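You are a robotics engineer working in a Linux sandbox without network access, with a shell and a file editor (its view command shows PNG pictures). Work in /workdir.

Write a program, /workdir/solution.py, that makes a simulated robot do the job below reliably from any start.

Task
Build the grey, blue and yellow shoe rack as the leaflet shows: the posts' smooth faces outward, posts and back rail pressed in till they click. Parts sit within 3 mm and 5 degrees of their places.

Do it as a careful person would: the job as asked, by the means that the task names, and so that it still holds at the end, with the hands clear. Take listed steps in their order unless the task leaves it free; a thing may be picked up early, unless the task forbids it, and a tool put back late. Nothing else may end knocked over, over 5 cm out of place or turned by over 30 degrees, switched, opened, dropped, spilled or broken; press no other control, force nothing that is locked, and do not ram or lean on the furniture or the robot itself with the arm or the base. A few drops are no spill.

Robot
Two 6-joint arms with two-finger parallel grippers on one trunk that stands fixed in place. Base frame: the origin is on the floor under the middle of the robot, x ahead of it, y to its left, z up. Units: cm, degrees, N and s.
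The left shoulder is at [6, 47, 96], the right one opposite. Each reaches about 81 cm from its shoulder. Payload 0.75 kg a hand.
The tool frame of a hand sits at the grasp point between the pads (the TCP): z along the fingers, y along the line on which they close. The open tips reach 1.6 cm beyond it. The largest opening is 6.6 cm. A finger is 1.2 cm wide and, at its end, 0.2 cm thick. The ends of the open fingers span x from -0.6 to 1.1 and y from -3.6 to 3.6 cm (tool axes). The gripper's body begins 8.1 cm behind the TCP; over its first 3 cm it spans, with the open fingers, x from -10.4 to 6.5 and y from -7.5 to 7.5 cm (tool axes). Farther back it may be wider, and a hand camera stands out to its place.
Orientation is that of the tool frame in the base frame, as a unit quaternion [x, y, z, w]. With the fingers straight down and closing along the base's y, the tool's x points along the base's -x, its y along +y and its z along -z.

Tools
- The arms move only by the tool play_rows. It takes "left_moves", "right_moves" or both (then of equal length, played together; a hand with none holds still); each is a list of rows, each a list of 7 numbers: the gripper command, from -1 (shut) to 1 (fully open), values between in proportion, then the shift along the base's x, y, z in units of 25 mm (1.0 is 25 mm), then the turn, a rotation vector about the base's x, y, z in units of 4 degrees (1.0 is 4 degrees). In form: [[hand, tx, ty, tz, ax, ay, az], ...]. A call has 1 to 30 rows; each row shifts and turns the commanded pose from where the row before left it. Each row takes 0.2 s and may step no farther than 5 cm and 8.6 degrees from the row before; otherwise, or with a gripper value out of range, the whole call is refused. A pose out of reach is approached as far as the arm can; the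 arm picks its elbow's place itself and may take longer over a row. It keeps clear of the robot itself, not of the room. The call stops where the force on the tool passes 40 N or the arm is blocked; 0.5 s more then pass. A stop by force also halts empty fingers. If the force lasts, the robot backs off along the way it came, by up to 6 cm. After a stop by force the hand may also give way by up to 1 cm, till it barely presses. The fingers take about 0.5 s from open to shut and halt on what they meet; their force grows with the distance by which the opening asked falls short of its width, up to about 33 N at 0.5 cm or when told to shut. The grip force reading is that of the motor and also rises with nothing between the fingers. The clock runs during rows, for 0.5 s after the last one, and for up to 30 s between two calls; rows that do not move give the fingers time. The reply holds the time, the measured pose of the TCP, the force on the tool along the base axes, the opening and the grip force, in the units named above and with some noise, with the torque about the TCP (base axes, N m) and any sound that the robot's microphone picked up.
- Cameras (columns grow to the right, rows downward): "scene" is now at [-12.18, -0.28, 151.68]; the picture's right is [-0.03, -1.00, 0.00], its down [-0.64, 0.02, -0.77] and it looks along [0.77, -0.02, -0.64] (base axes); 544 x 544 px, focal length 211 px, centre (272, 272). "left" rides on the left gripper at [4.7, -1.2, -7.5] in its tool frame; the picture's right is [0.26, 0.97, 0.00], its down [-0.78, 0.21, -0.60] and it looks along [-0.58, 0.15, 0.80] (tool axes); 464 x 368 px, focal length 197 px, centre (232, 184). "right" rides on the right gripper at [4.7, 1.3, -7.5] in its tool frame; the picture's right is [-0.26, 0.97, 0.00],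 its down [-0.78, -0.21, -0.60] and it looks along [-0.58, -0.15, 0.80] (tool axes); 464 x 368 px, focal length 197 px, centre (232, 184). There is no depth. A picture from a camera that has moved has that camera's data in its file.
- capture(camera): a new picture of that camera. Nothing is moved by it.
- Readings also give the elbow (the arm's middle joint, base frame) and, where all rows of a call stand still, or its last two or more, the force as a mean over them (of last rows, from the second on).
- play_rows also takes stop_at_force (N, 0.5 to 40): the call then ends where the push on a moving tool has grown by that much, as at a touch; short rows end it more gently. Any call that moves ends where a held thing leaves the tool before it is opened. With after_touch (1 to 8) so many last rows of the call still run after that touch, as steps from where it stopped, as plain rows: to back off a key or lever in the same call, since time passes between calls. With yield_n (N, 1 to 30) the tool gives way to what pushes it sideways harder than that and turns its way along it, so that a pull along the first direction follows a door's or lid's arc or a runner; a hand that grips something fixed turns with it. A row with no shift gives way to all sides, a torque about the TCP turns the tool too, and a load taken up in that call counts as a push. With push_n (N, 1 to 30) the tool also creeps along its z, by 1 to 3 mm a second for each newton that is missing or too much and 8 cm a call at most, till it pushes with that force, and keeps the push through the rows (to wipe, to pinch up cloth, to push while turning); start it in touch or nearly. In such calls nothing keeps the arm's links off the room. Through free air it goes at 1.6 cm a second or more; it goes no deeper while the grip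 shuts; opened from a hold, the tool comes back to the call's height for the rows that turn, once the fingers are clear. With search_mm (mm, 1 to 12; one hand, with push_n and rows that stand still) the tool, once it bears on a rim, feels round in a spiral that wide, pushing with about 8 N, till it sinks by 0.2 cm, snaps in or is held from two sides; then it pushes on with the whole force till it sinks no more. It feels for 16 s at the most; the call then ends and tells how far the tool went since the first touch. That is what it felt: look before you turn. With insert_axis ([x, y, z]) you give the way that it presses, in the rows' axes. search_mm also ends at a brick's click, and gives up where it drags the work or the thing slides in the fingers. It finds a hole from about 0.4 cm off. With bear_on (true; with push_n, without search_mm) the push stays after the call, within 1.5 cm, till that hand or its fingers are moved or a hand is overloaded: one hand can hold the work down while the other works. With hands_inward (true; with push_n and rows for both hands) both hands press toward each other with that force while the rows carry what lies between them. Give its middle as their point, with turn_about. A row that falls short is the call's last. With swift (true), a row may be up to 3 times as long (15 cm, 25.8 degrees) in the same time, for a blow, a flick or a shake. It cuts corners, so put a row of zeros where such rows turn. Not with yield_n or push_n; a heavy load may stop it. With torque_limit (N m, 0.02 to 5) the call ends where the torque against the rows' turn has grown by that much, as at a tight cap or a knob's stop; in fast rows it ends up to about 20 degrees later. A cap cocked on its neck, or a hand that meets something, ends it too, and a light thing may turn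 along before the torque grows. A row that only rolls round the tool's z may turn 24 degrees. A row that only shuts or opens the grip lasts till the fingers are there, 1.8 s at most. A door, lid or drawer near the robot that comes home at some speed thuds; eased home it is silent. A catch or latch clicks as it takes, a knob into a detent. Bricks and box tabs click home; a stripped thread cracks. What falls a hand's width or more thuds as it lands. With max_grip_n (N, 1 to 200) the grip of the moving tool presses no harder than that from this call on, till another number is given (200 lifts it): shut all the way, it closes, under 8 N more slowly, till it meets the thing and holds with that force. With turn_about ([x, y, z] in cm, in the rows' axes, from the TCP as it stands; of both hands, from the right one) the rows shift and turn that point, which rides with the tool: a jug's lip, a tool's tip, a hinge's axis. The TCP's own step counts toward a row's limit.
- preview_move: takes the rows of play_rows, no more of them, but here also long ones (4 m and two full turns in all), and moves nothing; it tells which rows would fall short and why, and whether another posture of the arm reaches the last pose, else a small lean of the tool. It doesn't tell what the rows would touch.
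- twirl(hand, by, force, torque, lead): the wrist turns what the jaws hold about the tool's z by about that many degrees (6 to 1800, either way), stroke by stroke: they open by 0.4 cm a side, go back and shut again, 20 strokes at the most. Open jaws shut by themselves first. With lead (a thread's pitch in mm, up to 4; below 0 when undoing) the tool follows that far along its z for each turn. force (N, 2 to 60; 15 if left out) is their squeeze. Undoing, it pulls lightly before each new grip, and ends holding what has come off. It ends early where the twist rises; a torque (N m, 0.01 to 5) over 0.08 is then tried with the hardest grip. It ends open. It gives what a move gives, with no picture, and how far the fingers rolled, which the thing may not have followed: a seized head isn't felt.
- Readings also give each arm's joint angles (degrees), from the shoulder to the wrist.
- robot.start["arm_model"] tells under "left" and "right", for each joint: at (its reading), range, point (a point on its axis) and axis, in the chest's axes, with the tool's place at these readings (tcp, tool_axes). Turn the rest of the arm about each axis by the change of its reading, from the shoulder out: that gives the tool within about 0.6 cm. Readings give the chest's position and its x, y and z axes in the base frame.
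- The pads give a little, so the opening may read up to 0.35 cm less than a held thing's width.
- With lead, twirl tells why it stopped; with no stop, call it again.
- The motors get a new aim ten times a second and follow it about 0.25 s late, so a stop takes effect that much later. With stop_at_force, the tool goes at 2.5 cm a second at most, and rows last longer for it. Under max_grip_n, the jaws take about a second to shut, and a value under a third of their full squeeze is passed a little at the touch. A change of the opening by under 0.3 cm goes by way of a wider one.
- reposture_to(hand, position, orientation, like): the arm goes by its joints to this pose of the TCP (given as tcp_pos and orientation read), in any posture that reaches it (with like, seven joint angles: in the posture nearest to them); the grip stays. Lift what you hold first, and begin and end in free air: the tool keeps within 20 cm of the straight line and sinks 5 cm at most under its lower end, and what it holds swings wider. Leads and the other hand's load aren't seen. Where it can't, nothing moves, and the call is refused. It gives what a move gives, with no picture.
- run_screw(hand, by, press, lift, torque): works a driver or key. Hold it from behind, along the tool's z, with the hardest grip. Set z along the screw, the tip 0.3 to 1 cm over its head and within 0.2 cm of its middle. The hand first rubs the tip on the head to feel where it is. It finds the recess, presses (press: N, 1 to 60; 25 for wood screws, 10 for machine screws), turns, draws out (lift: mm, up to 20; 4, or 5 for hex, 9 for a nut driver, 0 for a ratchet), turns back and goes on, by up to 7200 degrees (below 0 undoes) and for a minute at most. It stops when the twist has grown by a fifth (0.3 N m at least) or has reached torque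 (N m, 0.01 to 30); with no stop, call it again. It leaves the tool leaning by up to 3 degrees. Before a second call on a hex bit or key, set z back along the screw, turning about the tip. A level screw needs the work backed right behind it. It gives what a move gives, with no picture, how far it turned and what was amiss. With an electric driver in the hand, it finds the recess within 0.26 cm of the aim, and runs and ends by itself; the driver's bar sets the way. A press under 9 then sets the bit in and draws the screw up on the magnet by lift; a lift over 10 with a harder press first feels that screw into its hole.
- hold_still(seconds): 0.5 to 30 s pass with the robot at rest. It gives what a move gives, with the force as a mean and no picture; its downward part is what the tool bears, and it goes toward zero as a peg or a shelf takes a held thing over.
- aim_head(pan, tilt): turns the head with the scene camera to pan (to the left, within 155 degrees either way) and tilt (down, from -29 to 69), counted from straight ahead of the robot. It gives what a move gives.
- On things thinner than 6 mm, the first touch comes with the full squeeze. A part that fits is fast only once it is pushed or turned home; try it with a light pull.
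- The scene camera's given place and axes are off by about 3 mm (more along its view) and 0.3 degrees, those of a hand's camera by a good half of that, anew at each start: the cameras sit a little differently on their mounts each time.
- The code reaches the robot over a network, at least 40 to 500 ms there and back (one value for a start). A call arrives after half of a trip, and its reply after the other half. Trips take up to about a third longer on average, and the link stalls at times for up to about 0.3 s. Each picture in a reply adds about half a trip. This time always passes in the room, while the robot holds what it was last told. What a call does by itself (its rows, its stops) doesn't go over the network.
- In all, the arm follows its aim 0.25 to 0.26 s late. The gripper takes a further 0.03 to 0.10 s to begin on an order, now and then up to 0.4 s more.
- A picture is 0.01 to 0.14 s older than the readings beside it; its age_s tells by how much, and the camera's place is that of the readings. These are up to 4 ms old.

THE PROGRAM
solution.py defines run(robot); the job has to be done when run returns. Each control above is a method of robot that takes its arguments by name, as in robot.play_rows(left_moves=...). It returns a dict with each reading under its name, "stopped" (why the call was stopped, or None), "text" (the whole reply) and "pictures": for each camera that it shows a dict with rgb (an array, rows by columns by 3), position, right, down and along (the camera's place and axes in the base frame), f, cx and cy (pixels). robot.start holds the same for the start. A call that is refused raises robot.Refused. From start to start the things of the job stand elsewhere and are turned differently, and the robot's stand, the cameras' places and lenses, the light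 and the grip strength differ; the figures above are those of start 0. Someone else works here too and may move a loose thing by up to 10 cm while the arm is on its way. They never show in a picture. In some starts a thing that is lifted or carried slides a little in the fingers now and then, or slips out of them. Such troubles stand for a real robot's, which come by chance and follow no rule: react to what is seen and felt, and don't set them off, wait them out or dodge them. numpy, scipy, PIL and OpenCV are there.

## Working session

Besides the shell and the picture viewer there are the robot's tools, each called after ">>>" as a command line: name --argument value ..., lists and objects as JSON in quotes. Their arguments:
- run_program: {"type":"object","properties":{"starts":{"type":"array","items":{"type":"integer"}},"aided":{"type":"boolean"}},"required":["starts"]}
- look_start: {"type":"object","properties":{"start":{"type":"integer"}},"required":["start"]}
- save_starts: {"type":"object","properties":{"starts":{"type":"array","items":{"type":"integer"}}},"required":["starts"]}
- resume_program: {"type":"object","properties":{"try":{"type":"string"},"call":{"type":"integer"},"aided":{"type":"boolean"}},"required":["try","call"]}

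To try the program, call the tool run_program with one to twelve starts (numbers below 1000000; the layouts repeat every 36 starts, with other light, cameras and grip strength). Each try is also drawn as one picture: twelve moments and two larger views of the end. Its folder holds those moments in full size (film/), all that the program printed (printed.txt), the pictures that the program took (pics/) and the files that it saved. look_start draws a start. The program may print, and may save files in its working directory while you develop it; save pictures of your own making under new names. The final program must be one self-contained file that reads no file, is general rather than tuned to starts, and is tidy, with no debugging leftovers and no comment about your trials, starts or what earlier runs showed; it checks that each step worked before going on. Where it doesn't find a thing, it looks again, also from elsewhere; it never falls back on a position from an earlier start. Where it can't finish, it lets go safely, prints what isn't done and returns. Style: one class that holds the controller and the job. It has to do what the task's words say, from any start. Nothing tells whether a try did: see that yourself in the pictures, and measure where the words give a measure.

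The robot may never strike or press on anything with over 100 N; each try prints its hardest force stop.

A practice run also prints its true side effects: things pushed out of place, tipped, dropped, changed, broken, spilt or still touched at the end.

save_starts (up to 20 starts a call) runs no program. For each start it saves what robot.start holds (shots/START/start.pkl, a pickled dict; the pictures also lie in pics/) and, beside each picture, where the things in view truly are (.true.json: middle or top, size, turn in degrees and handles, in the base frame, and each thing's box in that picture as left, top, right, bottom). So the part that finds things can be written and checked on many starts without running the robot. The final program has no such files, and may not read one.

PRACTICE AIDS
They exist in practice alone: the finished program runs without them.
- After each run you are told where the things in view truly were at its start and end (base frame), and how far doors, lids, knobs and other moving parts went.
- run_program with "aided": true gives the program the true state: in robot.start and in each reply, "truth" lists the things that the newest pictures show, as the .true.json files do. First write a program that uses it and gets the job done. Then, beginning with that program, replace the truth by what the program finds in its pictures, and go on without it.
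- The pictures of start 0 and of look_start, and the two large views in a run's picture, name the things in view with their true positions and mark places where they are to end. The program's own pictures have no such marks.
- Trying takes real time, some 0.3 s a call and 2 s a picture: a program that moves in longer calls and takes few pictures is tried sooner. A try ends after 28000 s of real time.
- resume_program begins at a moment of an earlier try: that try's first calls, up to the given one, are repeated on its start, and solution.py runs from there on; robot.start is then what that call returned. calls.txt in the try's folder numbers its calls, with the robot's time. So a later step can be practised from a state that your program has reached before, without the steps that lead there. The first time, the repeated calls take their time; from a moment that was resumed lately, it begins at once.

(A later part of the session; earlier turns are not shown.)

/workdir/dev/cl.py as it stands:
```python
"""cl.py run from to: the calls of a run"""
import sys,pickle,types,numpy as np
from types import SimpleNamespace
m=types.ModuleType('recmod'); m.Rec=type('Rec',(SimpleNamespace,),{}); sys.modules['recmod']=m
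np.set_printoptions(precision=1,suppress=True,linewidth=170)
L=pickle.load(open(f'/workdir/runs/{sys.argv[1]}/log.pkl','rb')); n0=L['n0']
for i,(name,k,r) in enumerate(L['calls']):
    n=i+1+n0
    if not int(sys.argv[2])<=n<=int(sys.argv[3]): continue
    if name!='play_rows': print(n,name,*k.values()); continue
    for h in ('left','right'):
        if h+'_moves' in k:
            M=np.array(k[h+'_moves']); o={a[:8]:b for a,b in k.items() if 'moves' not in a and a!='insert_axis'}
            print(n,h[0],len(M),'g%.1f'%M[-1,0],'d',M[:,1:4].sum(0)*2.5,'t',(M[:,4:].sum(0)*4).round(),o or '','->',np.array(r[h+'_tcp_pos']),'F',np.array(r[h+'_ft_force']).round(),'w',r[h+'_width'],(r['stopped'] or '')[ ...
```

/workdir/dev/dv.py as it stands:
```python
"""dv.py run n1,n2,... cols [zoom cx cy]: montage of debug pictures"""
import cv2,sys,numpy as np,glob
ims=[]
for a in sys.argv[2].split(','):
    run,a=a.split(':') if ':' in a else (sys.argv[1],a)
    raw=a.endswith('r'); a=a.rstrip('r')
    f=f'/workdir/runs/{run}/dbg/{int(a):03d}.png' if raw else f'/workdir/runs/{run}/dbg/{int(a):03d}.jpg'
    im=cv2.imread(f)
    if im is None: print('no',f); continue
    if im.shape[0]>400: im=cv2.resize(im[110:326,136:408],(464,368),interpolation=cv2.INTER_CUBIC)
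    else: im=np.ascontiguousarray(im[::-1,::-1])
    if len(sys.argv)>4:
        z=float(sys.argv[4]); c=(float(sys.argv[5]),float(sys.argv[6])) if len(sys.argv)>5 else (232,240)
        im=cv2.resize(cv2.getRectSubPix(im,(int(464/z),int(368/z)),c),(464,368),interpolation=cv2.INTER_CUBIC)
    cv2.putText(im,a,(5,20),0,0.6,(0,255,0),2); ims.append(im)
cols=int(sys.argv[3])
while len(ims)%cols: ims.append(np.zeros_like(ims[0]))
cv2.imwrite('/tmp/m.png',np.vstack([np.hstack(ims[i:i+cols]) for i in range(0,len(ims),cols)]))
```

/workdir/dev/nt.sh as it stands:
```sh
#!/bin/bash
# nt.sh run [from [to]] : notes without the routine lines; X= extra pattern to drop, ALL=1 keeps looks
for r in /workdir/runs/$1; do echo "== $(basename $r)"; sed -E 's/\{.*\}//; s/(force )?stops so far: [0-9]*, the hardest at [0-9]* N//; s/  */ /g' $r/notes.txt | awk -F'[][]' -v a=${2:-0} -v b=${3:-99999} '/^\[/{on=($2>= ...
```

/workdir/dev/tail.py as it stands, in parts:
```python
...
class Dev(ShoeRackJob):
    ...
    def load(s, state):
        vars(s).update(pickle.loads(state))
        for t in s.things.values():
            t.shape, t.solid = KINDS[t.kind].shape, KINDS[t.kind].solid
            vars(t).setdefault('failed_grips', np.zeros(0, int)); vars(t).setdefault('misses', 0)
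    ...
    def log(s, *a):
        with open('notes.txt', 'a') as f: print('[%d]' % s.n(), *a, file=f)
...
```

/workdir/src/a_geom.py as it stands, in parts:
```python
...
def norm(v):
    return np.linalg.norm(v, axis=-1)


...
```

View /tmp/m.png

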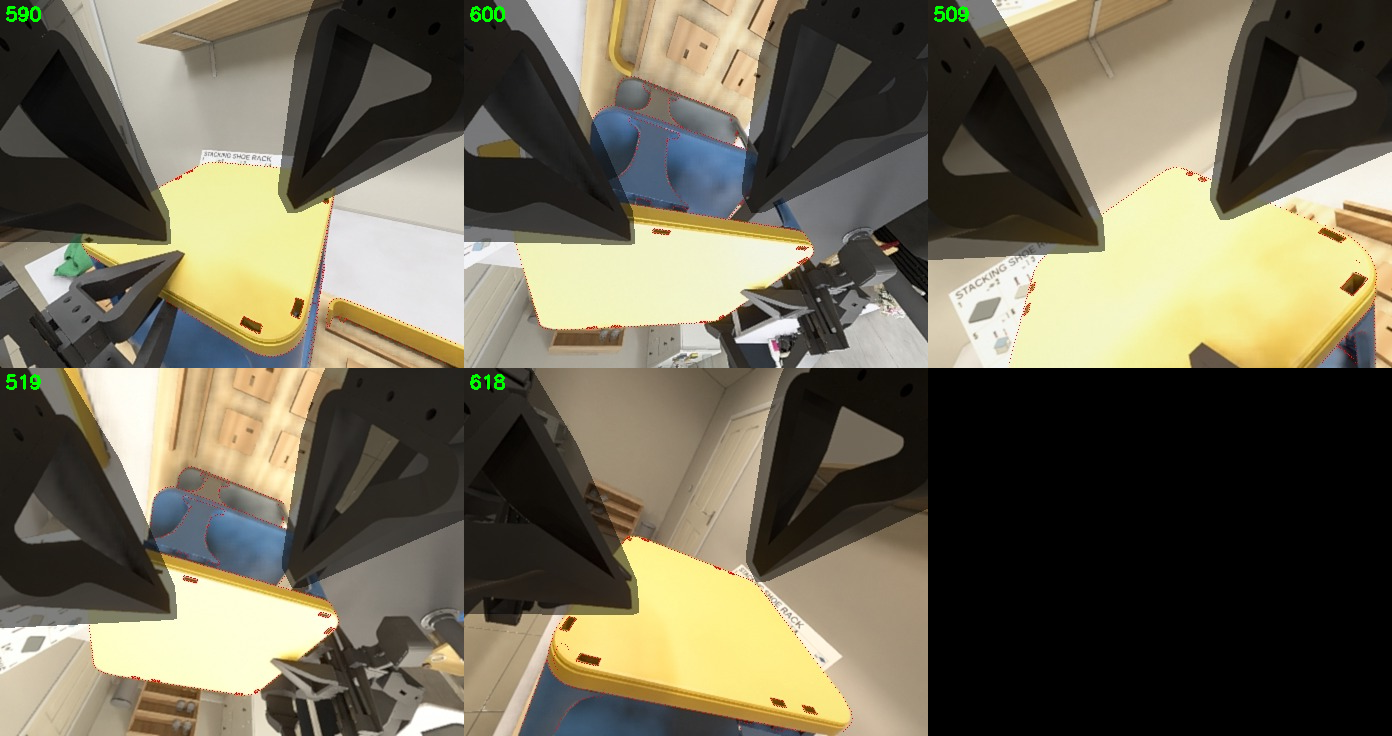

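```bash
cd /workdir && for s in 0 1 4 14; do grep -E "take .* yellow shelf" runs/030_start$s/notes.txt | tail -1| sed -E 's/  */ /g' | cut -c1-120; done; X="width|landed|MARK (press|recover)" W=140 dev/nt.sh 030_start9 0 380 | cut -c1-140
```

```text
[565] take left yellow shelf [-1.5 11.4 -0.8] [-0. -1. 0.] 1.7 at [ 44. 13. 114.] [ 0.2 -1. -0.1]
[527] take left yellow shelf [-1.5 11.4 -0.8] [-0. -1. 0.] 1.7 at [ 47. 11. 115.] [-0. -1. -0.1]
[584] take left yellow shelf [-1.5 11.4 -0.8] [-0. -1. 0.] 1.7 at [ 50. 19. 113.] [-0.2 -1. 0.1]
[454] take left yellow shelf [-1.5 11.4 -0.8] [-0. -1. 0.] 1.7 at [ 48. 17. 122.] [ 0.1 -1. -0.2]
== 030_start9
[28] found blue corner post 1 [ 1.67 -22.73 2.72] 0.81/0.81/0.7 0.59/0.59/0.6 0.53/0.53/0.6
[32] found blue corner post 2 [-11.88 -35.43 0.91] 0.86/0.98/0.6 0.60/0.66/0.5 0.62/0.62/0.6
[36] found yellow rail [ 20.67 -21.13 0.85] 0.84/0.84/0.8 0.71/0.71/0.7 0.70/0.70/0.8
[36] ERR blue corner post 1 0.4 tilt 89/89 yaw 118/43
[36] ERR blue corner post 2 0.6 tilt 90/90 yaw -177/94
[36] ERR yellow rail 0.3 tilt 100/98 yaw -81/-80
[36] MARK base
[36] MARK aside blue corner post 1
[39] take right blue corner post 1 [-0.8 0. 3.2] [-1. -0. -0.3] 3.6 at [ 46. -26. 77.] [-0.2 0.2 -1. ]
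[46] TROUBLE the right hand has missed the blue corner post 1
[47] MARK base
[47] MARK aside blue corner post 1
[54] take right blue corner post 1 [-0.8 0. 3.2] [-0.7 -0. -0.7] 3.6 at [ 45. -26. 77.] [-0.4 0.5 -0.7]
[66] drag right grey shelf [2.07 1.38 0. ] [ 0.09 0.07 -0.99]
[75] dragged [1.86 1.53 0.01] [0.01 0.01 0.35]
[75] shove [ 0.24 -0.11 0.03] -64.9148682300936 
[91] shoved [1.07 0.42 0.01] [ 0.03 -0.02 17.86] None
[91] shove [-1.05 -0.45 0.01] -43.84708862287653 
[107] shoved [ 0.57 -0.25 -0. ] [ 0. -0. 2.] None
[107] drag right grey shelf [-0.34 2.87 -0. ] [ 0.09 0.2 -0.98]
[116] dragged [ 0.22 2.35 -0.01] [-0. -0. -0.73]
[116] MARK mount grey corner post 1
[123] take right grey corner post 1 [-0.4 0. 12.5] [ 0. 0. -1.] 0.8 at [ 38. -28. 89.] [-0. -0. -1.]
[135] TRUTH blue shelf known None off [-1.2 -0.1 0. ] tilt 90
[147] MARK mount grey corner post 1
[153] TRUTH grey corner post 2 known None off [1. 1.4 0.1] tilt 0
[162] TRUTH grey corner post 2 known None off [1.7 3.5 0.6] tilt 13
[162] take right grey corner post 2 [-0.6 -0.3 8. ] [-0. -0.9 -0.5] 1.3 at [ 36. -41. 84.] [-0.2 -0.9 -0.3]
[169] TROUBLE the right hand has missed the grey corner post 2
[171] MARK mount grey corner post 1
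[174] TRUTH grey side post 1 known None off [-0.9 -0.9 -0.1] tilt 7
[174] TRUTH grey side post 2 known None off [-0.9 -1.1 -0. ] tilt 7
[174] TRUTH blue corner post 1 known None off [1.7 6.1 0. ] tilt 88
[174] TRUTH blue side post 2 known None off [-0.9 -0.8 -0. ] tilt 7
[174] TRUTH yellow rail known None off [ 1.2 6.6 -0.3] tilt 90
[179] TRUTH grey corner post 2 known None off [ 0.4 6.8 -0.7] tilt 31
[182] take right grey corner post 2 [-0.8 1.4 3.2] [ 0.3 -0.9 -0.3] 1.0 at [ 38. -43. 82.] [-0.1 -0.9 -0.5]
[194] take left grey corner post 2 [-0.4 0. 12.5] [ 0. 0. -1.] 0.8 at [49. 1. 89.] [ 0.3 -0.8 -0.5]
[208] TRUTH grey shelf known None off [ 3.5 5.2 -0. ] tilt 0
[208] TRUTH grey corner post 1 known None off [3.3 5.4 0. ] tilt 0
[221] MARK mount grey side post 1
[225] TRUTH blue side post 1 known None off [-0.9 -0.8 -0. ] tilt 7
[226] TRUTH grey side post 1 known None off [-1.2 -3.2 -0.1] tilt 7
[233] take left grey side post 1 [-0.4 0. 11.8] [-0. -0.5 -0.9] 0.8 at [38. 17. 88.] [-0.5 -0. -0.9]
[241] TRUTH grey side post 2 known None off [-1. -1.3 3.3] tilt 7
[244] TRUTH grey side post 2 known None off [-1.1 -9.2 -0. ] tilt 0
[244] TRUTH grey side post 1 known left off [0.9 5.9 0.3] tilt 13
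[271] TRUTH grey corner post 2 known None off [ 0.5 5.5 -0. ] tilt 0
[271] MARK mount grey side post 1
[277] TROUBLE the grey side post 2 has been moved
[279] nothing grey side post 2
[286] vanished grey side post 2 [22.82 5.42 75.7 ]
[290] vanished grey side post 2 [64.38 2.15 77.8 ]
[294] vanished grey side post 2 [48.11 17.24 80.99]
[298] found grey side post 2 [-22.22 -12.35 11.22] 0.30/0.30/0.7 0.27/0.27/0.6 0.27/0.27/0.6
[303] vanished grey side post 2 [22.92 -9.02 85.86]
[308] vanished grey side post 2 [51. 7.4 88.74]
[308] nothing grey side post 2
[314] found grey side post 2 [-11.68 14.98 11.51] 0.73/0.85/0.7 0.49/0.61/0.6 0.72/0.60/0.7
[314] MARK mount grey side post 1
[318] TRUTH grey side post 2 known None off [ 0.8 6.3 -0. ] tilt 7
[318] TRUTH blue corner post 2 known None off [ 1.2 -0.5 0.1] tilt 90
[320] take right grey side post 2 [-0.4 -1.6 12.2] [ 0. 0.6 -0.8] 0.8 at [35. 10. 89.] [ 0.6 0.1 -0.8]
[324] TROUBLE the right hand has missed the grey side post 2
[325] MARK mount grey side post 1
[331] take right grey side post 2 [-0.4 0. 11.8] [ 0. 0.5 -0.9] 0.8 at [37. 9. 89.] [ 0.5 0.2 -0.9]
[367] TRUTH grey corner post 1 known None off [1.4 4.9 0. ] tilt 0
[367] MARK lay blue shelf
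[373] TROUBLE the blue shelf has been moved
[375] nothing blue shelf
[378] Traceback (most recent call last):
```

```bash
cd /workdir && ALL=1 X="stroke|upright" W=170 dev/nt.sh 030_start19 325 362; python3 dev/cl.py 030_start19 344 358
```

```text
== 030_start19
[325] look left grey shelf n27 s0.82 d[0.1, 0.1, -0.0, -0.0, -0.0, 0.3] blue shelf n313 s0.84 d[0.0, -0.0, 0.0, -0.3, 0.0, 0.1]
[325] TRUTH blue corner post 1 known None off [-0.1 0.1 0.1] tilt 0
[325] TRUTH blue corner post 1 known None off [-15.1 25.6 -82.8] tilt 88
[325] released [0.04 0.2 0.13 0.29] [0.09 0.14]
[325] MARK mount blue corner post 1
[330] look right blue corner post 1 n140 s0.80 d[0.0, 0.1, 0.1, 0.1, -0.1, -0.2]
[330] TRUTH blue corner post 1 known None off [-0.1 0. 0.1] tilt 0
[330] TRUTH blue corner post 1 known None off [-15.1 25.5 -82.8] tilt 88
[330] take right blue corner post 1 [-0.4 0. 12.5] [ 0. 0.2 -1. ] 0.8 at [ 51. -29. 89.] [ 0.1 0.1 -1. ]
[335] width 0.51
[337] look right blue corner post 1 n112 s0.76 d[-0.3, 0.2, -0.1, 4.1, 0.5, 2.4]
[337] TRUTH blue corner post 1 known right off [-0.2 -0.1 0.1] tilt 4
[337] TRUTH blue corner post 2 known None off [-14.2 40.2 -77.9] tilt 88
[337] MARK press blue corner post 1
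[338] play right right hand out of reach, approached as far as the arm can: row 21 (row 21: joint 5 at its end (1 is at the shoulder); short by 0.8 cm and 2.0 degrees)
[340] look left blue shelf n281 s0.90 d[-0.0, -0.0, 0.0, 0.1, 0.1, 0.2] blue corner post 1 n89 s0.83 d[0.2, 0.0, 0.3, 0.6, -1.1, -0.4]
[343] look left blue shelf n126 s0.87 d[-0.0, -0.0, -0.0, 0.0, 0.0, -0.0] blue corner post 1 n221 s0.85 d[-0.0, 0.0, 0.1, -0.1, 0.1, 0.0]
[345] landed 0 [-0.04 0.06 0. ]
[347] play right heard: snap
[350] look left blue shelf n109 s0.64 d[0.6, 0.4, -0.0, 0.0, -0.0, -0.2] blue corner post 1 n213 s0.80 d[-0.0, -0.1, -0.1, 0.0, -0.1, 0.1]
[350] MARK mount blue corner post 1
[355] look right blue corner post 2 n128 s0.15 d[0.0, 0.1, 0.0, 0.1, -0.1, 0.0]
[356] look right blue corner post 2 n126 s0.19 d[0.2, 0.0, 0.0, -1.2, 1.2, -1.1]
[357] look right blue corner post 2 n79 s0.52 d[-0.1, -4.3, 0.2, -9.0, -0.4, -0.6]
[357] TROUBLE the blue corner post 2 has been moved
[357] MARK recover
[359] nothing blue corner post 2
[362] lines 0.03 0.02 0.01
[362] nothing blue corner post 2
344 r 3 g-1.0 d [ 0.5 -0.3 -0.5] t [ 0. -0. -1.]  -> [ 38.2 -14.9 105.4] F [11. 13.  5.] w 0.45  
345 r 5 g-1.0 d [-0.4  0.3 -0.4] t [-0. -0.  1.]  -> [ 38.1 -14.8 105.1] F [9. 9. 4.] w 0.45  
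346 r 7 g-1.0 d [ 0.5  0.6 -0.7] t [-1.  1.  0.] {'push_n': 3} -> [ 38.4 -14.5 104.2] F [2. 2. 5.] w 0.45  
347 r 19 g-1.0 d [-1.5 -2.5  0.7] t [10. -8. -1.] {'push_n': 3} -> [ 36.8 -16.5 103.8] F [7. 8. 7.] w 0.44  snap
348 r 2 g-0.2 d [0. 0. 0.] t [0. 0. 0.]  -> [ 36.8 -16.5 103.8] F [1. 2. 1.] w 2.57  
349 r 5 g-0.2 d [-0.3  1.   3.9] t [-1.  0.  1.]  -> [ 36.5 -16.  107.7] F [-7. -9. -7.] w 2.57  
350 capture left
351 l 27 g1.0 d [-10.3  47.7  16.4] t [  67. -123.  -93.]  -> [ 26.5  39.9 117.2] F [-0. -2. -0.] w 6.59  
352 r 2 g-0.1 d [0. 0. 0.] t [0. 0. 0.]  -> [ 36.5 -15.9 107.8] F [-1. -0. -0.] w 3.06  
353 r 30 g-0.1 d [  4.5 -17.1  -4. ] t [-63.  11. 194.]  -> [ 41.  -32.9 103.6] F [6. 5. 2.] w 3.06  
354 r 14 g-0.1 d [  0.6  -6.5 -21.3] t [ 1. 16. 14.]  -> [ 41.5 -39.   83. ] F [2. 1. 3.] w 3.06  
355 capture right
356 capture right
357 capture right
358 r 27 g-0.1 d [-14.8  -0.8  34.2] t [  36.  -25. -177.]  -> [ 27.  -40.  116.6] F [ 1.  1. -2.] w 3.06  
```

```bash
cd /workdir && ALL=1 X="stroke|upright" W=150 dev/nt.sh 030_start9 116 163; python3 dev/cl.py 030_start9 117 162 | cut -c1-150 | grep -v " capture"; X="width|landed|MARK (press|recover)" W=150 dev/nt.sh 030_start19 0 300 | grep -E "blue corner|found|drag|shove" | head -30
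```

```text
== 030_start9
[116] look right grey shelf n212 s0.90 d[0.1, 0.2, -0.0, 0.0, -0.0, -0.3]
[116] dragged [ 0.22 2.35 -0.01] [-0. -0. -0.73]
[116] MARK mount grey corner post 1
[119] look right grey corner post 1 n126 s0.18 d[0.0, 0.0, 0.0, -0.0, -0.0, 0.0]
[120] look right grey corner post 1 n131 s0.76 d[1.0, -0.9, -0.0, -2.6, 1.3, 0.7]
[123] look right grey corner post 1 n143 s0.70 d[-0.0, 0.0, -0.0, 0.1, -0.0, 0.1]
[123] take right grey corner post 1 [-0.4 0. 12.5] [ 0. 0. -1.] 0.8 at [ 38. -28. 89.] [-0. -0. -1.]
[128] width 0.6
[130] look right grey corner post 1 n83 s0.79 d[0.1, 0.5, -0.2, 2.9, 0.0, -5.5]
[130] MARK press grey corner post 1
[135] look left grey shelf n128 s0.95 d[-0.2, 0.0, -0.1, 0.0, 0.1, -0.0] grey corner post 1 n110 s0.91 d[-0.1, 0.1, -0.1, 0.5, 0.0, -1.9]
[135] TRUTH blue shelf known None off [-1.2 -0.1 0. ] tilt 90
[139] look left grey shelf n222 s0.92 d[0.4, -0.2, 0.2, -0.4, -0.1, -0.0] grey corner post 1 n204 s0.81 d[0.0, 0.0, 0.3, -0.4, -1.1, 0.1]
[142] landed 0 [-0.1 0.01 0. ]
[144] play right heard: snap
[147] look left grey shelf n217 s0.84 d[0.5, 0.5, -0.0, -0.0, 0.1, -0.3] grey corner post 1 n207 s0.88 d[0.0, -0.0, 0.0, 0.1, 0.2, 0.0]
[147] MARK mount grey corner post 1
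[148] play left left hand out of reach, approached as far as the arm can: row 21 (row 21: joint 5 at its end (1 is at the shoulder); short by 0.8 cm a
[152] look right grey corner post 2 n245 s0.21 d[0.2, -0.1, -0.0, 0.0, -0.1, -0.1]
[153] look right grey corner post 2 n198 s0.76 d[-0.0, -1.8, -0.1, -2.8, 2.8, 9.6]
[153] TRUTH grey corner post 2 known None off [1. 1.4 0.1] tilt 0
[157] look right grey corner post 2 n272 s0.27 d[0.2, 0.0, -0.0, -0.5, 0.2, -0.0]
[158] look right grey corner post 2 n190 s0.67 d[0.0, -1.7, -0.2, -2.2, 8.4, 10.1]
[161] look right grey corner post 2 n269 s0.26 d[0.5, 0.5, 0.0, -3.4, 1.7, 0.5]
[162] look right grey corner post 2 n210 s0.68 d[-0.0, -1.8, -0.1, -3.7, 4.5, 8.0]
[162] TRUTH grey corner post 2 known None off [1.7 3.5 0.6] tilt 13
[162] take right grey corner post 2 [-0.6 -0.3 8. ] [-0. -0.9 -0.5] 1.3 at [ 36. -41. 84.] [-0.2 -0.9 -0.3]
117 r 2 g-0.1 d [0. 0. 0.] t [0. 0. 0.]  -> [43.8 -1.8 83.5] F [ 4.  6. -3.] w 3.0  
118 r 13 g-0.1 d [ -7.2 -25.4   9.6] t [ -7.  12. -65.]  -> [ 36.9 -26.5  94.6] F [ 6.  5. -0.] w 3.0  
121 r 2 g-0.1 d [0. 0. 0.] t [0. 0. 0.]  -> [ 36.9 -26.5  94.6] F [6. 4. 0.] w 3.0  
122 r 3 g-0.1 d [ 1.3 -0.  -1.3] t [-1.  3.  1.]  -> [ 37.8 -26.7  93.4] F [-6. -2. -1.] w 3.0  
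124 r 3 g-0.1 d [-0.  -0.4 -0.6] t [-0.  0.  0.]  -> [ 38.  -26.9  93.3] F [0. 1. 4.] w 3.0  
125 r 5 g-0.1 d [-0.2 -0.2 -4.1] t [-0. -0. -0.] {'stop_at_': 15} -> [ 37.8 -27.4  89.2] F [-0.  0.  2.] w 3.0  
126 r 3 g-0.1 d [0.1 1.  0.3] t [ 0. -0.  1.]  -> [ 37.6 -26.7  89.2] F [-5. -4.  1.] w 3.0  
127 r 3 g-0.1 d [ 0.2 -0.7  0.5] t [ 1. -1. -0.]  -> [ 37.9 -27.   89.3] F [ 6.  4. -2.] w 3.0  
128 r 2 g-1.0 d [0. 0. 0.] t [0. 0. 0.]  -> [ 38.  -27.2  89.3] F [3. 2. 0.] w 0.6  
129 r 6 g-1.0 d [0.2 0.1 3.8] t [ 0. -0. -0.]  -> [ 38.2 -27.1  92.8] F [ 3.  1. -3.] w 0.61  
131 r 30 g-1.0 d [-5.6 11.9  4.6] t [ 13.  20. 227.]  -> [ 33.  -15.4  98.2] F [-5. -6. -2.] w 0.61  
132 r 10 g-1.0 d [ 1.4  3.5 -5.4] t [ 1.  4. 36.]  -> [ 34.5 -11.9  92.5] F [-6. -8. -1.] w 0.61  
133 l 2 g1.0 d [0. 0. 0.] t [0. 0. 0.]  -> [ 25.3  40.1 117.6] F [-1. -1. -1.] w 6.61  
134 l 25 g1.0 d [-10.1 -51.1 -27.3] t [-21. -35.  13.]  -> [ 15.3 -10.7  89.8] F [ 0. -3.  3.] w 6.61  
136 r 3 g-1.0 d [-0.7 -0.4 -0. ] t [ 2. -0.  1.]  -> [ 33.8 -12.1  91.7] F [ 7.  8. -1.] w 0.6  
137 l 30 g1.0 d [15.7 14.5  1.2] t [-3. 65. 49.]  -> [30.3  3.7 91.2] F [-6.  8. -1.] w 6.61  
138 l 18 g1.0 d [  4.5 -11.1  -4.7] t [-30.  20.  36.]  -> [34.7 -7.2 86.2] F [-5.  6.  3.] w 6.61  
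140 r 3 g-1.0 d [ 1.  -0.1 -1.3] t [-0.  1. -0.]  -> [ 34.3 -12.1  91.3] F [-6. -7. -1.] w 0.6  
141 r 3 g-1.0 d [-0.7  0.1 -0.5] t [-0.  1.  1.]  -> [ 34.1 -12.1  91.1] F [ 0. -0.  0.] w 0.6  
142 r 5 g-1.0 d [ 0.1  0.  -0.5] t [-0. -1. -0.]  -> [ 34.2 -12.   90.4] F [2. 1. 3.] w 0.6  
143 r 8 g-1.0 d [0.5 0.6 0.3] t [ 0. -0. -0.] {'push_n': 3} -> [ 34.5 -11.7  89.4] F [-4. -6.  4.] w 0.6  
144 r 20 g-1.0 d [-2.  -2.1  0.8] t [10. -9.  1.] {'push_n': 3} -> [ 32.8 -13.4  89.3] F [5. 5. 6.] w 0.57  snap
145 r 2 g-0.2 d [0. 0. 0.] t [0. 0. 0.]  -> [ 32.6 -13.6  89.1] F [3. 4. 2.] w 2.76  
146 r 6 g-0.2 d [ 0.7 -0.1  4.9] t [ 0. -0. -1.]  -> [ 32.9 -13.7  93. ] F [-0.  1. -4.] w 2.76  
148 l 28 g1.0 d [-10.3  47.6  30.6] t [ 27. -82. -70.]  -> [ 28.4  38.  127.7] F [ 1. -2. -1.] w 6.61  
149 r 2 g0.1 d [0. 0. 0.] t [0. 0. 0.]  -> [ 33.  -13.8  93.2] F [-1. -0. -5.] w 3.45  
150 r 30 g0.1 d [ 8.6 -3.   2.6] t [ -41.  -50. -195.]  -> [ 41.5 -16.3  96.5] F [ -9. -10.  -2.] w 3.45  
151 r 16 g0.1 d [ -3.7 -15.6  -9.5] t [-25.  -9. -57.]  -> [ 38.  -32.   86.4] F [ 8.  6. -3.] w 3.45  
154 l 8 g1.0 d [ -3.3   2.1 -11.6] t [-2. 12. -3.]  -> [ 25.   40.4 116.7] F [ 4. -2.  5.] w 6.61  
155 r 2 g0.1 d [0. 0. 0.] t [0. 0. 0.]  -> [ 37.9 -32.   86.4] F [ 6.  5. -4.] w 3.45  
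156 r 6 g0.1 d [-0.1 -1.3 -0.1] t [-3.  1. 12.]  -> [ 37.8 -33.4  86.5] F [ 8.  5. -5.] w 3.45  
159 r 2 g0.1 d [0. 0. 0.] t [0. 0. 0.]  -> [ 37.8 -33.4  86.5] F [ 6.  5. -4.] w 3.45  
160 r 6 g0.1 d [-0.1 -1.4 -1.5] t [-4. 10.  9.]  -> [ 37.9 -34.2  86.1] F [1. 5. 5.] w 3.45  
[29] found blue corner post 2 [ -0.73 -34.75 2.06] 0.87/0.99/0.7 0.69/0.81/0.6 0.65/0.53/0.7
[33] found yellow rail [ 28.88 -20.73 2.07] 0.84/0.84/0.6 0.66/0.66/0.6 0.51/0.51/0.6
[37] found grey corner post 2 [ 5.05 -37.14 1.58] 0.76/0.88/0.8 0.71/0.71/0.9 0.72/0.60/0.9
[37] ERR blue corner post 2 0.2 tilt 101/100 yaw 153/90
[37] drag right grey shelf [-6.43 -1.69 0. ] [ 0.15 0.09 -0.98]
[45] dragged [-5.01 -1.22 -0.01] [-0. -0.04 -0.64]
[45] shove [-1.41 -0.48 0.06] -66.84882064236392 
[62] shoved [ 0.48 -0.58 0. ] [ 0. -0. 5.3] None
[62] shove [-0.48 0.54 -0. ] -18.70553127359436 
[78] shoved [ 0.02 -0.26 -0. ] [-0. -0. 3.06] None
[78] drag right grey shelf [ 1.11 2.93 -0. ] [ 0.02 0.21 -0.98]
[87] dragged [ 1.73 2.72 -0.02] [-0. -0.01 -0.12]
[125] TRUTH blue corner post 2 known None off [-0.3 -0.4 2.2] tilt 100
[130] TRUTH blue corner post 1 known None off [-15.1 25.5 -82.8] tilt 88
[143] TRUTH blue corner post 1 known None off [-0.1 0. 0.1] tilt 0
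[143] TRUTH blue corner post 1 known None off [-15.1 25.5 -82.8] tilt 88
[155] TRUTH blue corner post 1 known None off [-0.1 0. 0.1] tilt 0
[155] TRUTH blue corner post 1 known None off [-15.1 25.5 -82.8] tilt 88
[167] TRUTH blue corner post 1 known None off [-0.1 0. 0.1] tilt 0
[167] TRUTH blue corner post 1 known None off [-15.1 25.5 -82.8] tilt 88
[171] TRUTH blue corner post 1 known None off [-0.1 0. 0.1] tilt 0
[171] TRUTH blue corner post 1 known None off [-15.1 25.5 -82.8] tilt 88
[179] TRUTH blue corner post 1 known None off [-0.1 0. 0.1] tilt 0
[179] TRUTH blue corner post 1 known None off [-15.1 25.5 -82.8] tilt 88
[184] TRUTH blue corner post 1 known None off [-0.1 0. 0.1] tilt 0
[184] TRUTH blue corner post 1 known None off [-15.1 25.5 -82.8] tilt 88
[191] TRUTH blue corner post 1 known None off [-0.1 0. 0.1] tilt 0
[191] TRUTH blue corner post 1 known None off [-15.1 25.5 -82.8] tilt 88
[195] TRUTH blue corner post 1 known None off [-0.1 0. 0.1] tilt 0
[195] TRUTH blue corner post 1 known None off [-15.1 25.5 -82.8] tilt 88
```

```bash
cd /workdir && cat > dev/tr.py <<'E'
"""tr.py run name [tol]: the true places of things over time"""
import sys,pickle,types,numpy as np
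from types import SimpleNamespace
m=types.ModuleType('recmod'); m.Rec=type('Rec',(SimpleNamespace,),{}); sys.modules['recmod']=m
tol=float(sys.argv[3]) if len(sys.argv)>3 else .5
for run in sys.argv[1].split(','):
    L=pickle.load(open(f'/workdir/runs/{run}/log.pkl','rb')); seen=[]; out=[]
    for i,(name,k,r) in enumerate(L['calls']):
        n=i+1+L['n0']
        if len(sys.argv)>4 and not int(sys.argv[4])<=n<=int(sys.argv[5]): continue
        for t in r.get('truth') or []:
            if sys.argv[2] in t['name'] and 'centre' in t:
                v=np.r_[t['centre'],t['yaw']/5,t['tilt']/5]
                if all(np.linalg.norm(v-u)>tol for u in seen): seen.append(v); out.append('%d:%s y%d t%d'%(n,t['centre'],t['yaw'],t['tilt']))
    print(run,'; '.join(out))
E
python3 dev/tr.py $(cd runs; ls -d 030_* 029_* | tr '\n' ',' | sed 's/,$//') board 0.35; python3 dev/tr.py 030_start19 "blue corner" 0.5 0 150;  ALL=1 X="stroke|upright" W=150 dev/nt.sh 030_start19 87 131 | head -30
```

```text
029_start17 1:[44.2, 9.0, 76.9] y-90 t0; 494:[43.6, 8.8, 76.9] y-90 t0
029_start20 1:[47.3, -9.3, 76.9] y-92 t0
029_start3 1:[45.1, -11.5, 76.9] y-89 t0
029_start33 1:[48.0, 9.1, 76.9] y-91 t0
030_start0 1:[52.9, -1.6, 76.9] y-90 t0; 244:[52.3, -0.9, 76.9] y-91 t0
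030_start1 1:[50.5, 3.0, 76.9] y-90 t0
030_start11 1:[51.0, 9.9, 76.9] y-90 t0
030_start12 1:[46.6, -0.1, 76.9] y-88 t0
030_start14 1:[47.5, 0.0, 76.9] y-88 t0; 287:[47.2, -0.1, 76.9] y-89 t0
030_start19 1:[50.5, -7.0, 76.9] y-90 t0
030_start2 1:[50.1, -4.5, 76.9] y-91 t0; 520:[49.7, -4.5, 76.9] y-91 t0
030_start21 1:[45.5, -2.0, 76.9] y-90 t0
030_start4 1:[51.1, 3.6, 76.9] y-91 t0; 514:[50.7, 3.6, 76.9] y-91 t0
030_start5 1:[45.5, 3.0, 76.9] y-90 t0
030_start7 1:[45.5, -7.0, 76.9] y-90 t0
030_start9 1:[47.7, -5.5, 76.9] y-91 t0; 44:[48.5, -5.9, 76.9] y-91 t0; 163:[48.3, -6.8, 76.9] y-91 t0; 164:[48.1, -7.7, 76.9] y-91 t0; 165:[47.6, -10.1, 76.9] y-91 t0; 166:[46.9, -11.9, 76.9] y-91 t0; 291:[46.6, -11.3, 76.9] y-91 t0; 317:[46.5, -10.8, 76.9] y-91 t0
030_start19 1:[49.9, -27.4, 83.1] y-90 t0; 1:[49.1, -42.0, 78.1] y90 t100; 124:[48.9, -42.5, 80.3] y90 t100; 126:[34.9, -1.9, 0.2] y55 t88
== 030_start19
[87] look right grey shelf n174 s0.94 d[0.3, 0.5, -0.0, -0.0, -0.0, -0.2]
[87] dragged [ 1.73 2.72 -0.02] [-0. -0.01 -0.12]
[87] MARK mount grey corner post 1
[90] look right grey corner post 1 n132 s0.79 d[-0.0, 0.0, 0.0, -0.1, -0.0, 0.2]
[90] take right grey corner post 1 [-0.4 0. 12.5] [ 0. 0. -1.] 0.8 at [ 40. -29. 89.] [ 0. -0. -1.]
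[96] width 0.6
[98] look right grey corner post 1 n76 s0.68 d[-0.3, -0.1, 0.0, -2.7, 3.8, -4.0]
[98] MARK press grey corner post 1
[103] look left grey shelf n125 s0.98 d[0.0, 0.0, -0.0, 0.0, 0.1, -0.0] grey corner post 1 n104 s0.97 d[0.3, -0.3, -0.1, -3.0, -2.8, -1.0]
[107] look left grey shelf n106 s0.96 d[-0.0, 0.1, -0.0, -0.0, 0.1, 0.1] grey corner post 1 n117 s0.66 d[-0.0, -0.0, 0.1, -0.2, -0.9, -0.3]
[109] landed 0 [-0.06 0.05 0. ]
[111] play right heard: snap
[114] look left grey shelf n104 s0.76 d[0.5, 0.5, -0.0, 0.0, -0.0, -0.3] grey corner post 1 n135 s0.92 d[-0.0, -0.0, 0.0, 0.0, -0.0, -0.0]
[114] MARK mount grey corner post 1
[118] look right grey corner post 2 n115 s0.88 d[-0.1, 0.0, 0.3, -1.3, 0.4, -0.3]
[118] take right grey corner post 2 [-2.2 2.6 12.5] [ 0.7 -0.7 -0. ] 0.8 at [ 59. -41. 78.] [ 0. -0.7 -0.7]
[123] width 0.64
[125] look right grey corner post 2 n155 s0.66 d[0.1, 0.1, 0.2, -1.3, 0.1, 0.4]
[125] TRUTH blue corner post 2 known None off [-0.3 -0.4 2.2] tilt 100
[130] look left grey corner post 2 n178 s0.78 d[-0.4, -0.1, -0.1, 0.3, -0.8, -0.8]
[130] TRUTH blue corner post 1 known None off [-15.1 25.5 -82.8] tilt 88
[130] take left grey corner post 2 [-0.6 0.3 8. ] [ 0. 1. -0.] 1.3 at [42. -8. 99.] [ 0.1 -1. -0.1]
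```

```bash
cd /workdir && python3 dev/tr.py 030_start9 "grey corner" 0.3 0 190; python3 dev/cl.py 030_start9 163 170 | cut -c1-150; python3 dev/dv.py 030_start9 119,152,153,158,162,030_start19:118 3
```

```text
030_start9 1:[35.6, -25.6, 83.1] y-91 t0; 1:[35.4, -34.6, 83.1] y-91 t0; 44:[36.8, -26.2, 83.1] y-90 t0; 44:[36.6, -35.2, 83.1] y-91 t0; 128:[36.8, -26.3, 83.1] y-88 t1; 129:[36.8, -26.2, 86.6] y-87 t2; 131:[33.8, -16.5, 91.9] y141 t11; 132:[34.9, -12.3, 86.2] y177 t13; 136:[34.3, -12.3, 85.3] y178 t11; 140:[34.8, -12.4, 84.9] y178 t11; 142:[34.6, -12.2, 84.0] y178 t11; 143:[34.8, -12.0, 83.0] y179 t13; 144:[34.1, -12.7, 83.1] y-180 t1; 156:[37.0, -36.2, 83.3] y-91 t8; 160:[37.2, -36.7, 83.4] y-91 t13; 163:[34.0, -13.5, 83.1] y-180 t0; 163:[37.3, -37.9, 83.4] y-92 t16; 164:[33.8, -14.5, 83.1] y-180 t0; 164:[37.2, -39.0, 83.5] y-92 t17; 165:[33.2, -16.8, 83.1] y-180 t0; 165:[37.1, -42.0, 83.5] y-93 t22; 166:[32.5, -18.5, 83.1] y-180 t0; 166:[36.7, -44.0, 83.5] y-94 t26; 167:[36.7, -43.3, 83.8] y-93 t21; 168:[38.1, -43.6, 83.5] y-95 t31; 186:[37.6, -45.0, 83.6] y-92 t38; 187:[37.4, -45.0, 87.0] y-92 t38; 189:[51.3, -3.3, 87.1] y105 t55; 190:[51.6, -3.2, 86.9] y104 t54
163 r 6 g0.1 d [-0.4 -2.2 -1.1] t [-4.  5.  7.]  -> [ 37.6 -35.6  85.3] F [ 3. 10. 10.] w 3.45  
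164 r 3 g0.1 d [-0.1 -1.1 -0.3] t [ 0.  0. -2.]  -> [ 37.5 -36.6  85.1] F [ 4. 11.  9.] w 3.45  
165 r 5 g0.1 d [-0.5 -3.4 -0.5] t [ 1. -1.  1.] {'stop_at_': 15} -> [ 37.4 -39.6  84.9] F [ 7. 15. 11.] w 3.47  
166 r 3 g0.1 d [-0.9 -0.7 -1.6] t [-1.  3. -1.]  -> [ 36.4 -40.9  83.1] F [5. 8. 8.] w 3.47  
167 r 2 g-1.0 d [0. 0. 0.] t [0. 0. 0.]  -> [ 36.  -42.   82.5] F [1. 1. 2.] w 0.0  
168 r 2 g0.1 d [0. 0. 0.] t [0. 0. 0.]  -> [ 36.  -42.   82.5] F [-0. -0.  2.] w 3.52  
169 r 6 g0.1 d [1.3 4.7 1.3] t [ 0. -0.  1.]  -> [ 37.1 -37.7  83.6] F [-4. -5.  2.] w 3.52  
170 r 6 g0.1 d [1.1 4.2 1.2] t [-0. -0. -0.]  -> [ 38.2 -33.6  84.8] F [-6. -5.  3.] w 3.52  
```

View /tmp/m.png

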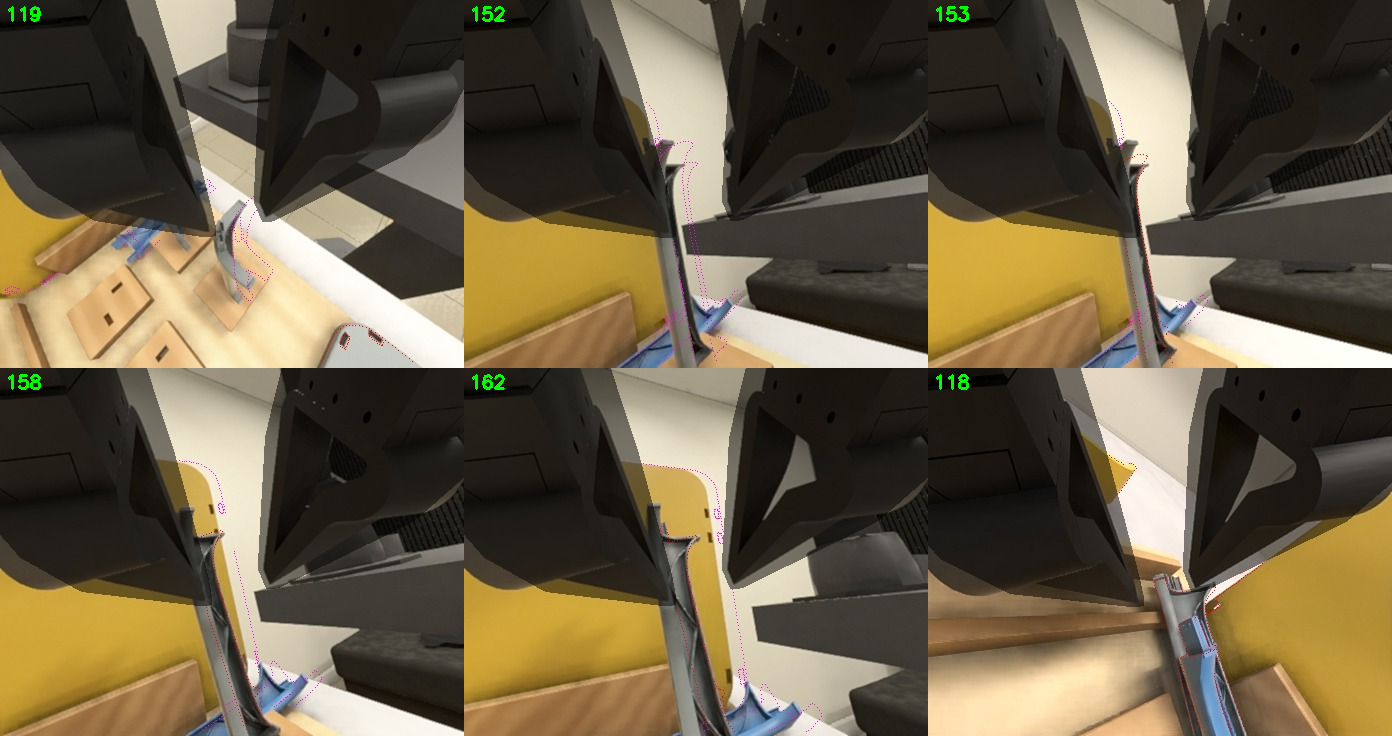

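```bash
cd /workdir && X="width|MARK (recover|mount)|TRUTH blue shelf|TRUTH grey shelf" W=120 dev/nt.sh 030_start5 110 800 | awk '/landed/{n++; next} {if(n) printf "  (%d landings)\n", n; n=0; print}' | head -70; python3 dev/cl.py 030_start9 39 46 | cut -c1-150
```

```text
== 030_start5
[110] MARK press grey corner post 1
  (1 landings)
[133] take right grey corner post 2 [-1.9 2.4 13.1] [ 0.3 -0.3 -0.9] 0.8 at [ 36. -25. 90.] [ 0. -0.4 -0.9]
[139] MARK press grey corner post 2
  (9 landings)
[236] TROUBLE the grey corner post 2 does not go in
[242] take left grey corner post 2 [-0.6 0.3 8. ] [ 0. 1. -0.] 1.3 at [ 42. -10. 89.] [ 0.1 -0.9 -0.5]
[254] take right grey corner post 2 [-0.6 -0.3 2.8] [-0. -1. -0.] 1.3 at [ 43. 5. 105.] [ 0.2 1. -0. ]
[268] take left grey corner post 2 [-0.4 0. 12.5] [ 0. 0. -1.] 0.8 at [45. 8. 94.] [ 0.1 -0.8 -0.6]
[275] MARK press grey corner post 2
  (1 landings)
[300] take left grey side post 2 [-0.4 0. 11.8] [-0. -0. -1.] 0.8 at [35. 34. 89.] [ 0. 0. -1.]
[307] MARK press grey side post 2
  (1 landings)
[328] take left grey side post 1 [-0.4 1.6 12.2] [-0. -0.3 -0.9] 0.8 at [36. 25. 89.] [-0.3 -0. -0.9]
[339] take right grey side post 1 [-0.4 0. 8. ] [ 0. 1. -0.] 0.8 at [45. 5. 92.] [-0. 0.9 -0.5]
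[352] take left grey side post 1 [-0.4 0. 2.8] [ 0. -0.9 0.3] 0.8 at [ 42. -8. 102.] [ 0. -1. 0.2]
[363] take right grey side post 1 [-0.4 0. 11.8] [ 0. 0.3 -1. ] 0.8 at [ 46. -10. 101.] [-0.3 0.7 -0.6]
[369] MARK press grey side post 1
  (2 landings)
[392] MARK lay blue shelf
[396] take left blue shelf [ 1.5 -11.4 -0.8] [0. 1. 0.] 1.7 at [ 43. 44. 100.] [-0. 0. -1.]
[409] take right blue shelf [-10.9 -1.5 -0.8] [ 1. -0. 0.] 1.7 at [ 38. -12. 103.] [ 1. 0.1 -0.2]
[423] take left blue shelf [10.9 1.5 -0.8] [-0.9 -0.4 0. ] 1.7 at [ 48. 16. 111.] [-0.3 -0.9 0. ]
[438] TROUBLE the blue shelf has shifted in the fingers
[447] inspect 0.899959960073795 [ 1.1 -0.03 -0.18] [ 0.13 0.28 -6.21]
[447] MARK lay blue shelf
[454] take right blue shelf [ 1.5 -11.4 -0.8] [0. 1. 0.] 1.7 at [34. -7. 99.] [0.9 0.4 0.3]
[467] take left blue shelf [10.9 1.5 -0.8] [-0.9 -0.4 0. ] 1.7 at [ 43. 16. 104.] [-0.1 -1. -0.2]
[489] spiral [0.03 0.13 0. 0.12] [0.06 0.08]
[492] released [ 0.01 0.02 -0.01 -0.01] [0.05 0.1 ]
[498] take right blue corner post 1 [-0.8 0. 8.8] [-0.7 -0. -0.7] 3.6 at [ 46. -18. 85.] [-0.5 0.5 -0.7]
[506] MARK press blue corner post 1
  (3 landings)
[551] take right blue corner post 2 [-1.7 0. 6.5] [ 0.9 0. -0.3] 3.6 at [ 44. -33. 83.] [-0.1 -0.8 -0.5]
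[564] take left blue corner post 2 [-0.4 0. 12.5] [ 0. 0.2 -1. ] 0.8 at [ 41. 3. 108.] [ 0.7 -0.2 -0.7]
[570] MARK press blue corner post 2
  (1 landings)
[593] take left blue side post 2 [-0.4 0. 8. ] [-0. -0.6 -0.8] 0.8 at [46. 34. 85.] [-0.6 -0.1 -0.8]
[600] MARK press blue side post 2
  (1 landings)
[622] take left blue side post 1 [-0.4 0. 5.2] [ 0. 0.9 -0.3] 0.8 at [46. 24. 82.] [ 0.9 0.2 -0.3]
[636] TROUBLE the blue side post 1 has shifted in the fingers
[646] inspect 0.8850852598434225 [-0.2 0.56 -0.45] [ 0.56 4.06 -3.78]
[651] take right blue side post 1 [-0.4 1.6 12.2] [-0. -0.3 -0.9] 0.8 at [ 44. -9. 106.] [ 0. 0.8 -0.6]
[664] take left blue side post 1 [-0.4 0. 2.8] [ 0. -0.8 0.6] 0.8 at [ 42. -7. 104.] [ 0.1 -0.9 -0.5]
[677] take right blue side post 1 [-0.4 0. 8. ] [ 0. 0.6 -0.8] 0.8 at [ 47. -10. 114.] [-0.2 1. 0.1]
[685] MARK press blue side post 1
[687] TROUBLE the blue side post 1 has slipped out of the fingers
[689] nothing blue side post 1
[696] found blue side post 1 [-21.82 -19.01 1.94] 0.47/0.47/0.6 0.46/0.46/0.6 0.42/0.42/0.6
[700] found blue side post 1 [-21.46 -18.6 2.41] 0.40/0.52/0.5 0.43/0.43/0.6 0.41/0.41/0.6
[704] found blue side post 1 [-21.38 -18.54 1.89] 0.44/0.56/0.6 0.49/0.49/0.6 0.39/0.39/0.6
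[710] vanished blue side post 1 [45.67 10.48 94.24]
[710] nothing blue side post 1
[718] found blue side post 1 [ 1.43 7.58 18.37] 0.55/0.55/0.8 0.51/0.51/0.8 0.51/0.51/0.8
[722] found blue side post 1 [ 1.33 7.5 18.42] 0.45/0.45/0.9 0.43/0.43/0.7 0.35/0.35/0.7
[722] nothing blue side post 1
[724] nothing blue side post 1
[727] nothing blue side post 1
[729] nothing blue side post 1
[733] nothing blue side post 1
[736] nothing blue side post 1
[739] nothing blue side post 1
[741] nothing blue side post 1
[743] nothing blue side post 1
[745] nothing blue side post 1
[748] nothing blue side post 1
[751] nothing blue side post 1
39 capture right
40 r 3 g0.8 d [ 0.3  0.6 -1.5] t [-0.  0.  2.]  -> [ 46.7 -25.6  81.5] F [-7. -4.  2.] w 5.79  
41 r 5 g0.8 d [-1.4  0.6 -4.2] t [-0.  1.  0.] {'stop_at_': 15} -> [ 45.7 -25.   77.3] F [1. 0. 3.] w 5.79  
42 r 3 g0.8 d [0.4 0.2 0.4] t [-0. -0. -0.]  -> [ 45.6 -24.9  77.4] F [-7. -4.  1.] w 5.79  
43 r 3 g0.8 d [ 0.4 -0.3  0.3] t [ 1. -0. -0.]  -> [ 45.8 -24.7  77.5] F [-5. -2.  0.] w 5.79  
44 r 2 g-1.0 d [0. 0. 0.] t [0. 0. 0.]  -> [ 45.5 -24.   77.6] F [-4.  2.  2.] w 0.93  
45 r 2 g0.8 d [0. 0. 0.] t [0. 0. 0.]  -> [ 45.9 -24.7  77.6] F [-2. -0.  1.] w 5.78  
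46 r 6 g0.8 d [ 1.1 -0.7  5.1] t [-0. -1. -0.]  -> [ 46.6 -25.5  81.6] F [ 0.  0. -4.] w 5.78  
```

```bash
cd /workdir && ALL=1 X="stroke|upright|TRUTH" W=170 dev/nt.sh 030_start1 155 163;  ALL=1 X="stroke|upright|TRUTH" W=170 dev/nt.sh 030_start7 545 554; ALL=1 X="stroke|upright" W=170 dev/nt.sh 030_start2 52 66;  ALL=1 X="stroke|upright|TRUTH" W=170 dev/nt.sh 030_start2 618 632; python3 dev/dv.py 030_start1 159,030_start7:549,030_start2:58,030_start2:623,030_start2:663,030_start2:693 3
```

```text
== 030_start1
[156] look left grey side post 1 n104 s0.85 d[-0.1, -0.0, 0.1, -0.5, 0.3, -1.4]
[156] MARK press grey side post 1
[159] look right grey shelf n141 s0.50 d[0.1, 0.1, 0.0, 0.0, -0.0, 0.4] grey side post 1 n67 s0.81 d[0.0, 0.1, -0.0, 0.4, -0.1, -0.4]
[160] look right grey shelf n144 s0.35 d[0.0, -0.0, 0.0, 0.0, -0.0, 0.0] grey side post 1 n66 s0.84 d[0.0, 0.0, -0.0, -0.0, 0.1, -0.1]
[161] look right grey shelf n144 s0.37 d[0.0, -0.0, 0.0, 0.0, -0.0, 0.1] grey side post 1 n67 s0.81 d[0.0, -0.0, -0.0, -0.0, 0.0, -0.1]
[161] TROUBLE the grey shelf has been moved
[161] MARK recover
[163] orient 1.00/1.00 0.68/0.21 0.92/0.50 0.73/0.19
[163] MARK mount grey side post 1
[163] MARK press grey side post 1
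== 030_start7
[549] look right blue shelf n41 s0.34 d[0.0, -0.0, 0.0, 0.0, -0.1, -0.0] yellow shelf n307 s0.77 d[0.1, -0.1, -0.0, -0.0, 0.0, -0.1]
[550] look right blue shelf n41 s0.30 d[0.0, -0.0, 0.0, 0.0, -0.1, -0.0] yellow shelf n308 s0.77 d[-0.0, 0.0, 0.0, -0.0, 0.0, -0.0]
[551] look right blue shelf n41 s0.23 d[0.0, -0.0, 0.0, 0.0, -0.0, -0.0] yellow shelf n309 s0.78 d[0.0, 0.0, 0.0, -0.0, 0.0, -0.0]
[551] TROUBLE the grey shelf has been moved
[551] MARK recover
[554] TROUBLE the grey shelf is not to be seen
[554] MARK recover
== 030_start2
[58] look scene grey shelf n69 s0.30 d[0.1, -0.1, 0.0, -0.0, 0.0, -0.2]
[58] TRUTH grey shelf known None off [ 3.5 0.4 -0. ] tilt 0
[59] look scene grey shelf n101 s0.36 d[-5.7, -0.1, 0.0, 0.0, 0.0, 16.0]
[60] look scene grey shelf n69 s0.29 d[0.1, -0.2, 0.0, -0.0, -0.0, -0.6]
[60] TROUBLE the grey shelf has been moved
[60] MARK recover
[63] orient 0.71/0.11 0.66/0.38 0.98/0.95 0.68/0.40
[63] MARK base
[63] drag right grey shelf [-3.53 -0.49 0. ] [ 0.18 -0.02 -0.98]
[66] look right grey shelf n116 s0.88 d[-0.1, -0.1, 0.1, 0.0, -0.0, 0.0]
[66] TRUTH grey shelf known None off [ 0.1 0. -0. ] tilt 0
== 030_start2
[618] look right blue shelf n0 s0.00 d[0.0, 0.0, -0.0, 0.0, 0.0, 0.0] yellow shelf n371 s0.91 d[-0.0, -0.0, 0.3, 0.3, -1.4, -0.0]
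[618] spiral [-0. 0.04 0.98 1.03] [-0.03 0.09]
[623] look right blue shelf n69 s0.49 d[0.1, -0.1, 0.0, -0.1, -0.1, -0.2] yellow shelf n271 s0.87 d[0.0, -0.0, 0.1, -0.1, -0.7, 0.0]
[624] look right blue shelf n69 s0.49 d[0.1, -0.1, -0.0, -0.1, -0.0, -0.2] yellow shelf n267 s0.86 d[0.0, 0.0, 0.0, -0.0, -0.1, -0.0]
[625] look right blue shelf n69 s0.52 d[0.0, -0.0, -0.0, -0.1, -0.0, -0.1] yellow shelf n267 s0.87 d[0.0, 0.0, 0.0, -0.0, -0.0, -0.0]
[625] TROUBLE the grey shelf has been moved
[625] MARK recover
[628] orient 0.82/0.00 0.60/0.00 0.82/0.00 0.48/0.23
[628] MARK lay yellow shelf
[631] look right blue shelf n102 s0.07 d[-0.0, 0.0, -0.0, -0.0, 0.0, 0.0] yellow shelf n235 s0.90 d[-0.1, 0.1, -0.1, -0.1, 0.5, 0.4]
[632] look right blue shelf n111 s0.28 d[0.1, -0.1, 0.0, -0.1, -0.1, -0.3] yellow shelf n233 s0.93 d[-0.0, 0.0, -0.0, -0.0, 0.0, 0.0]
```

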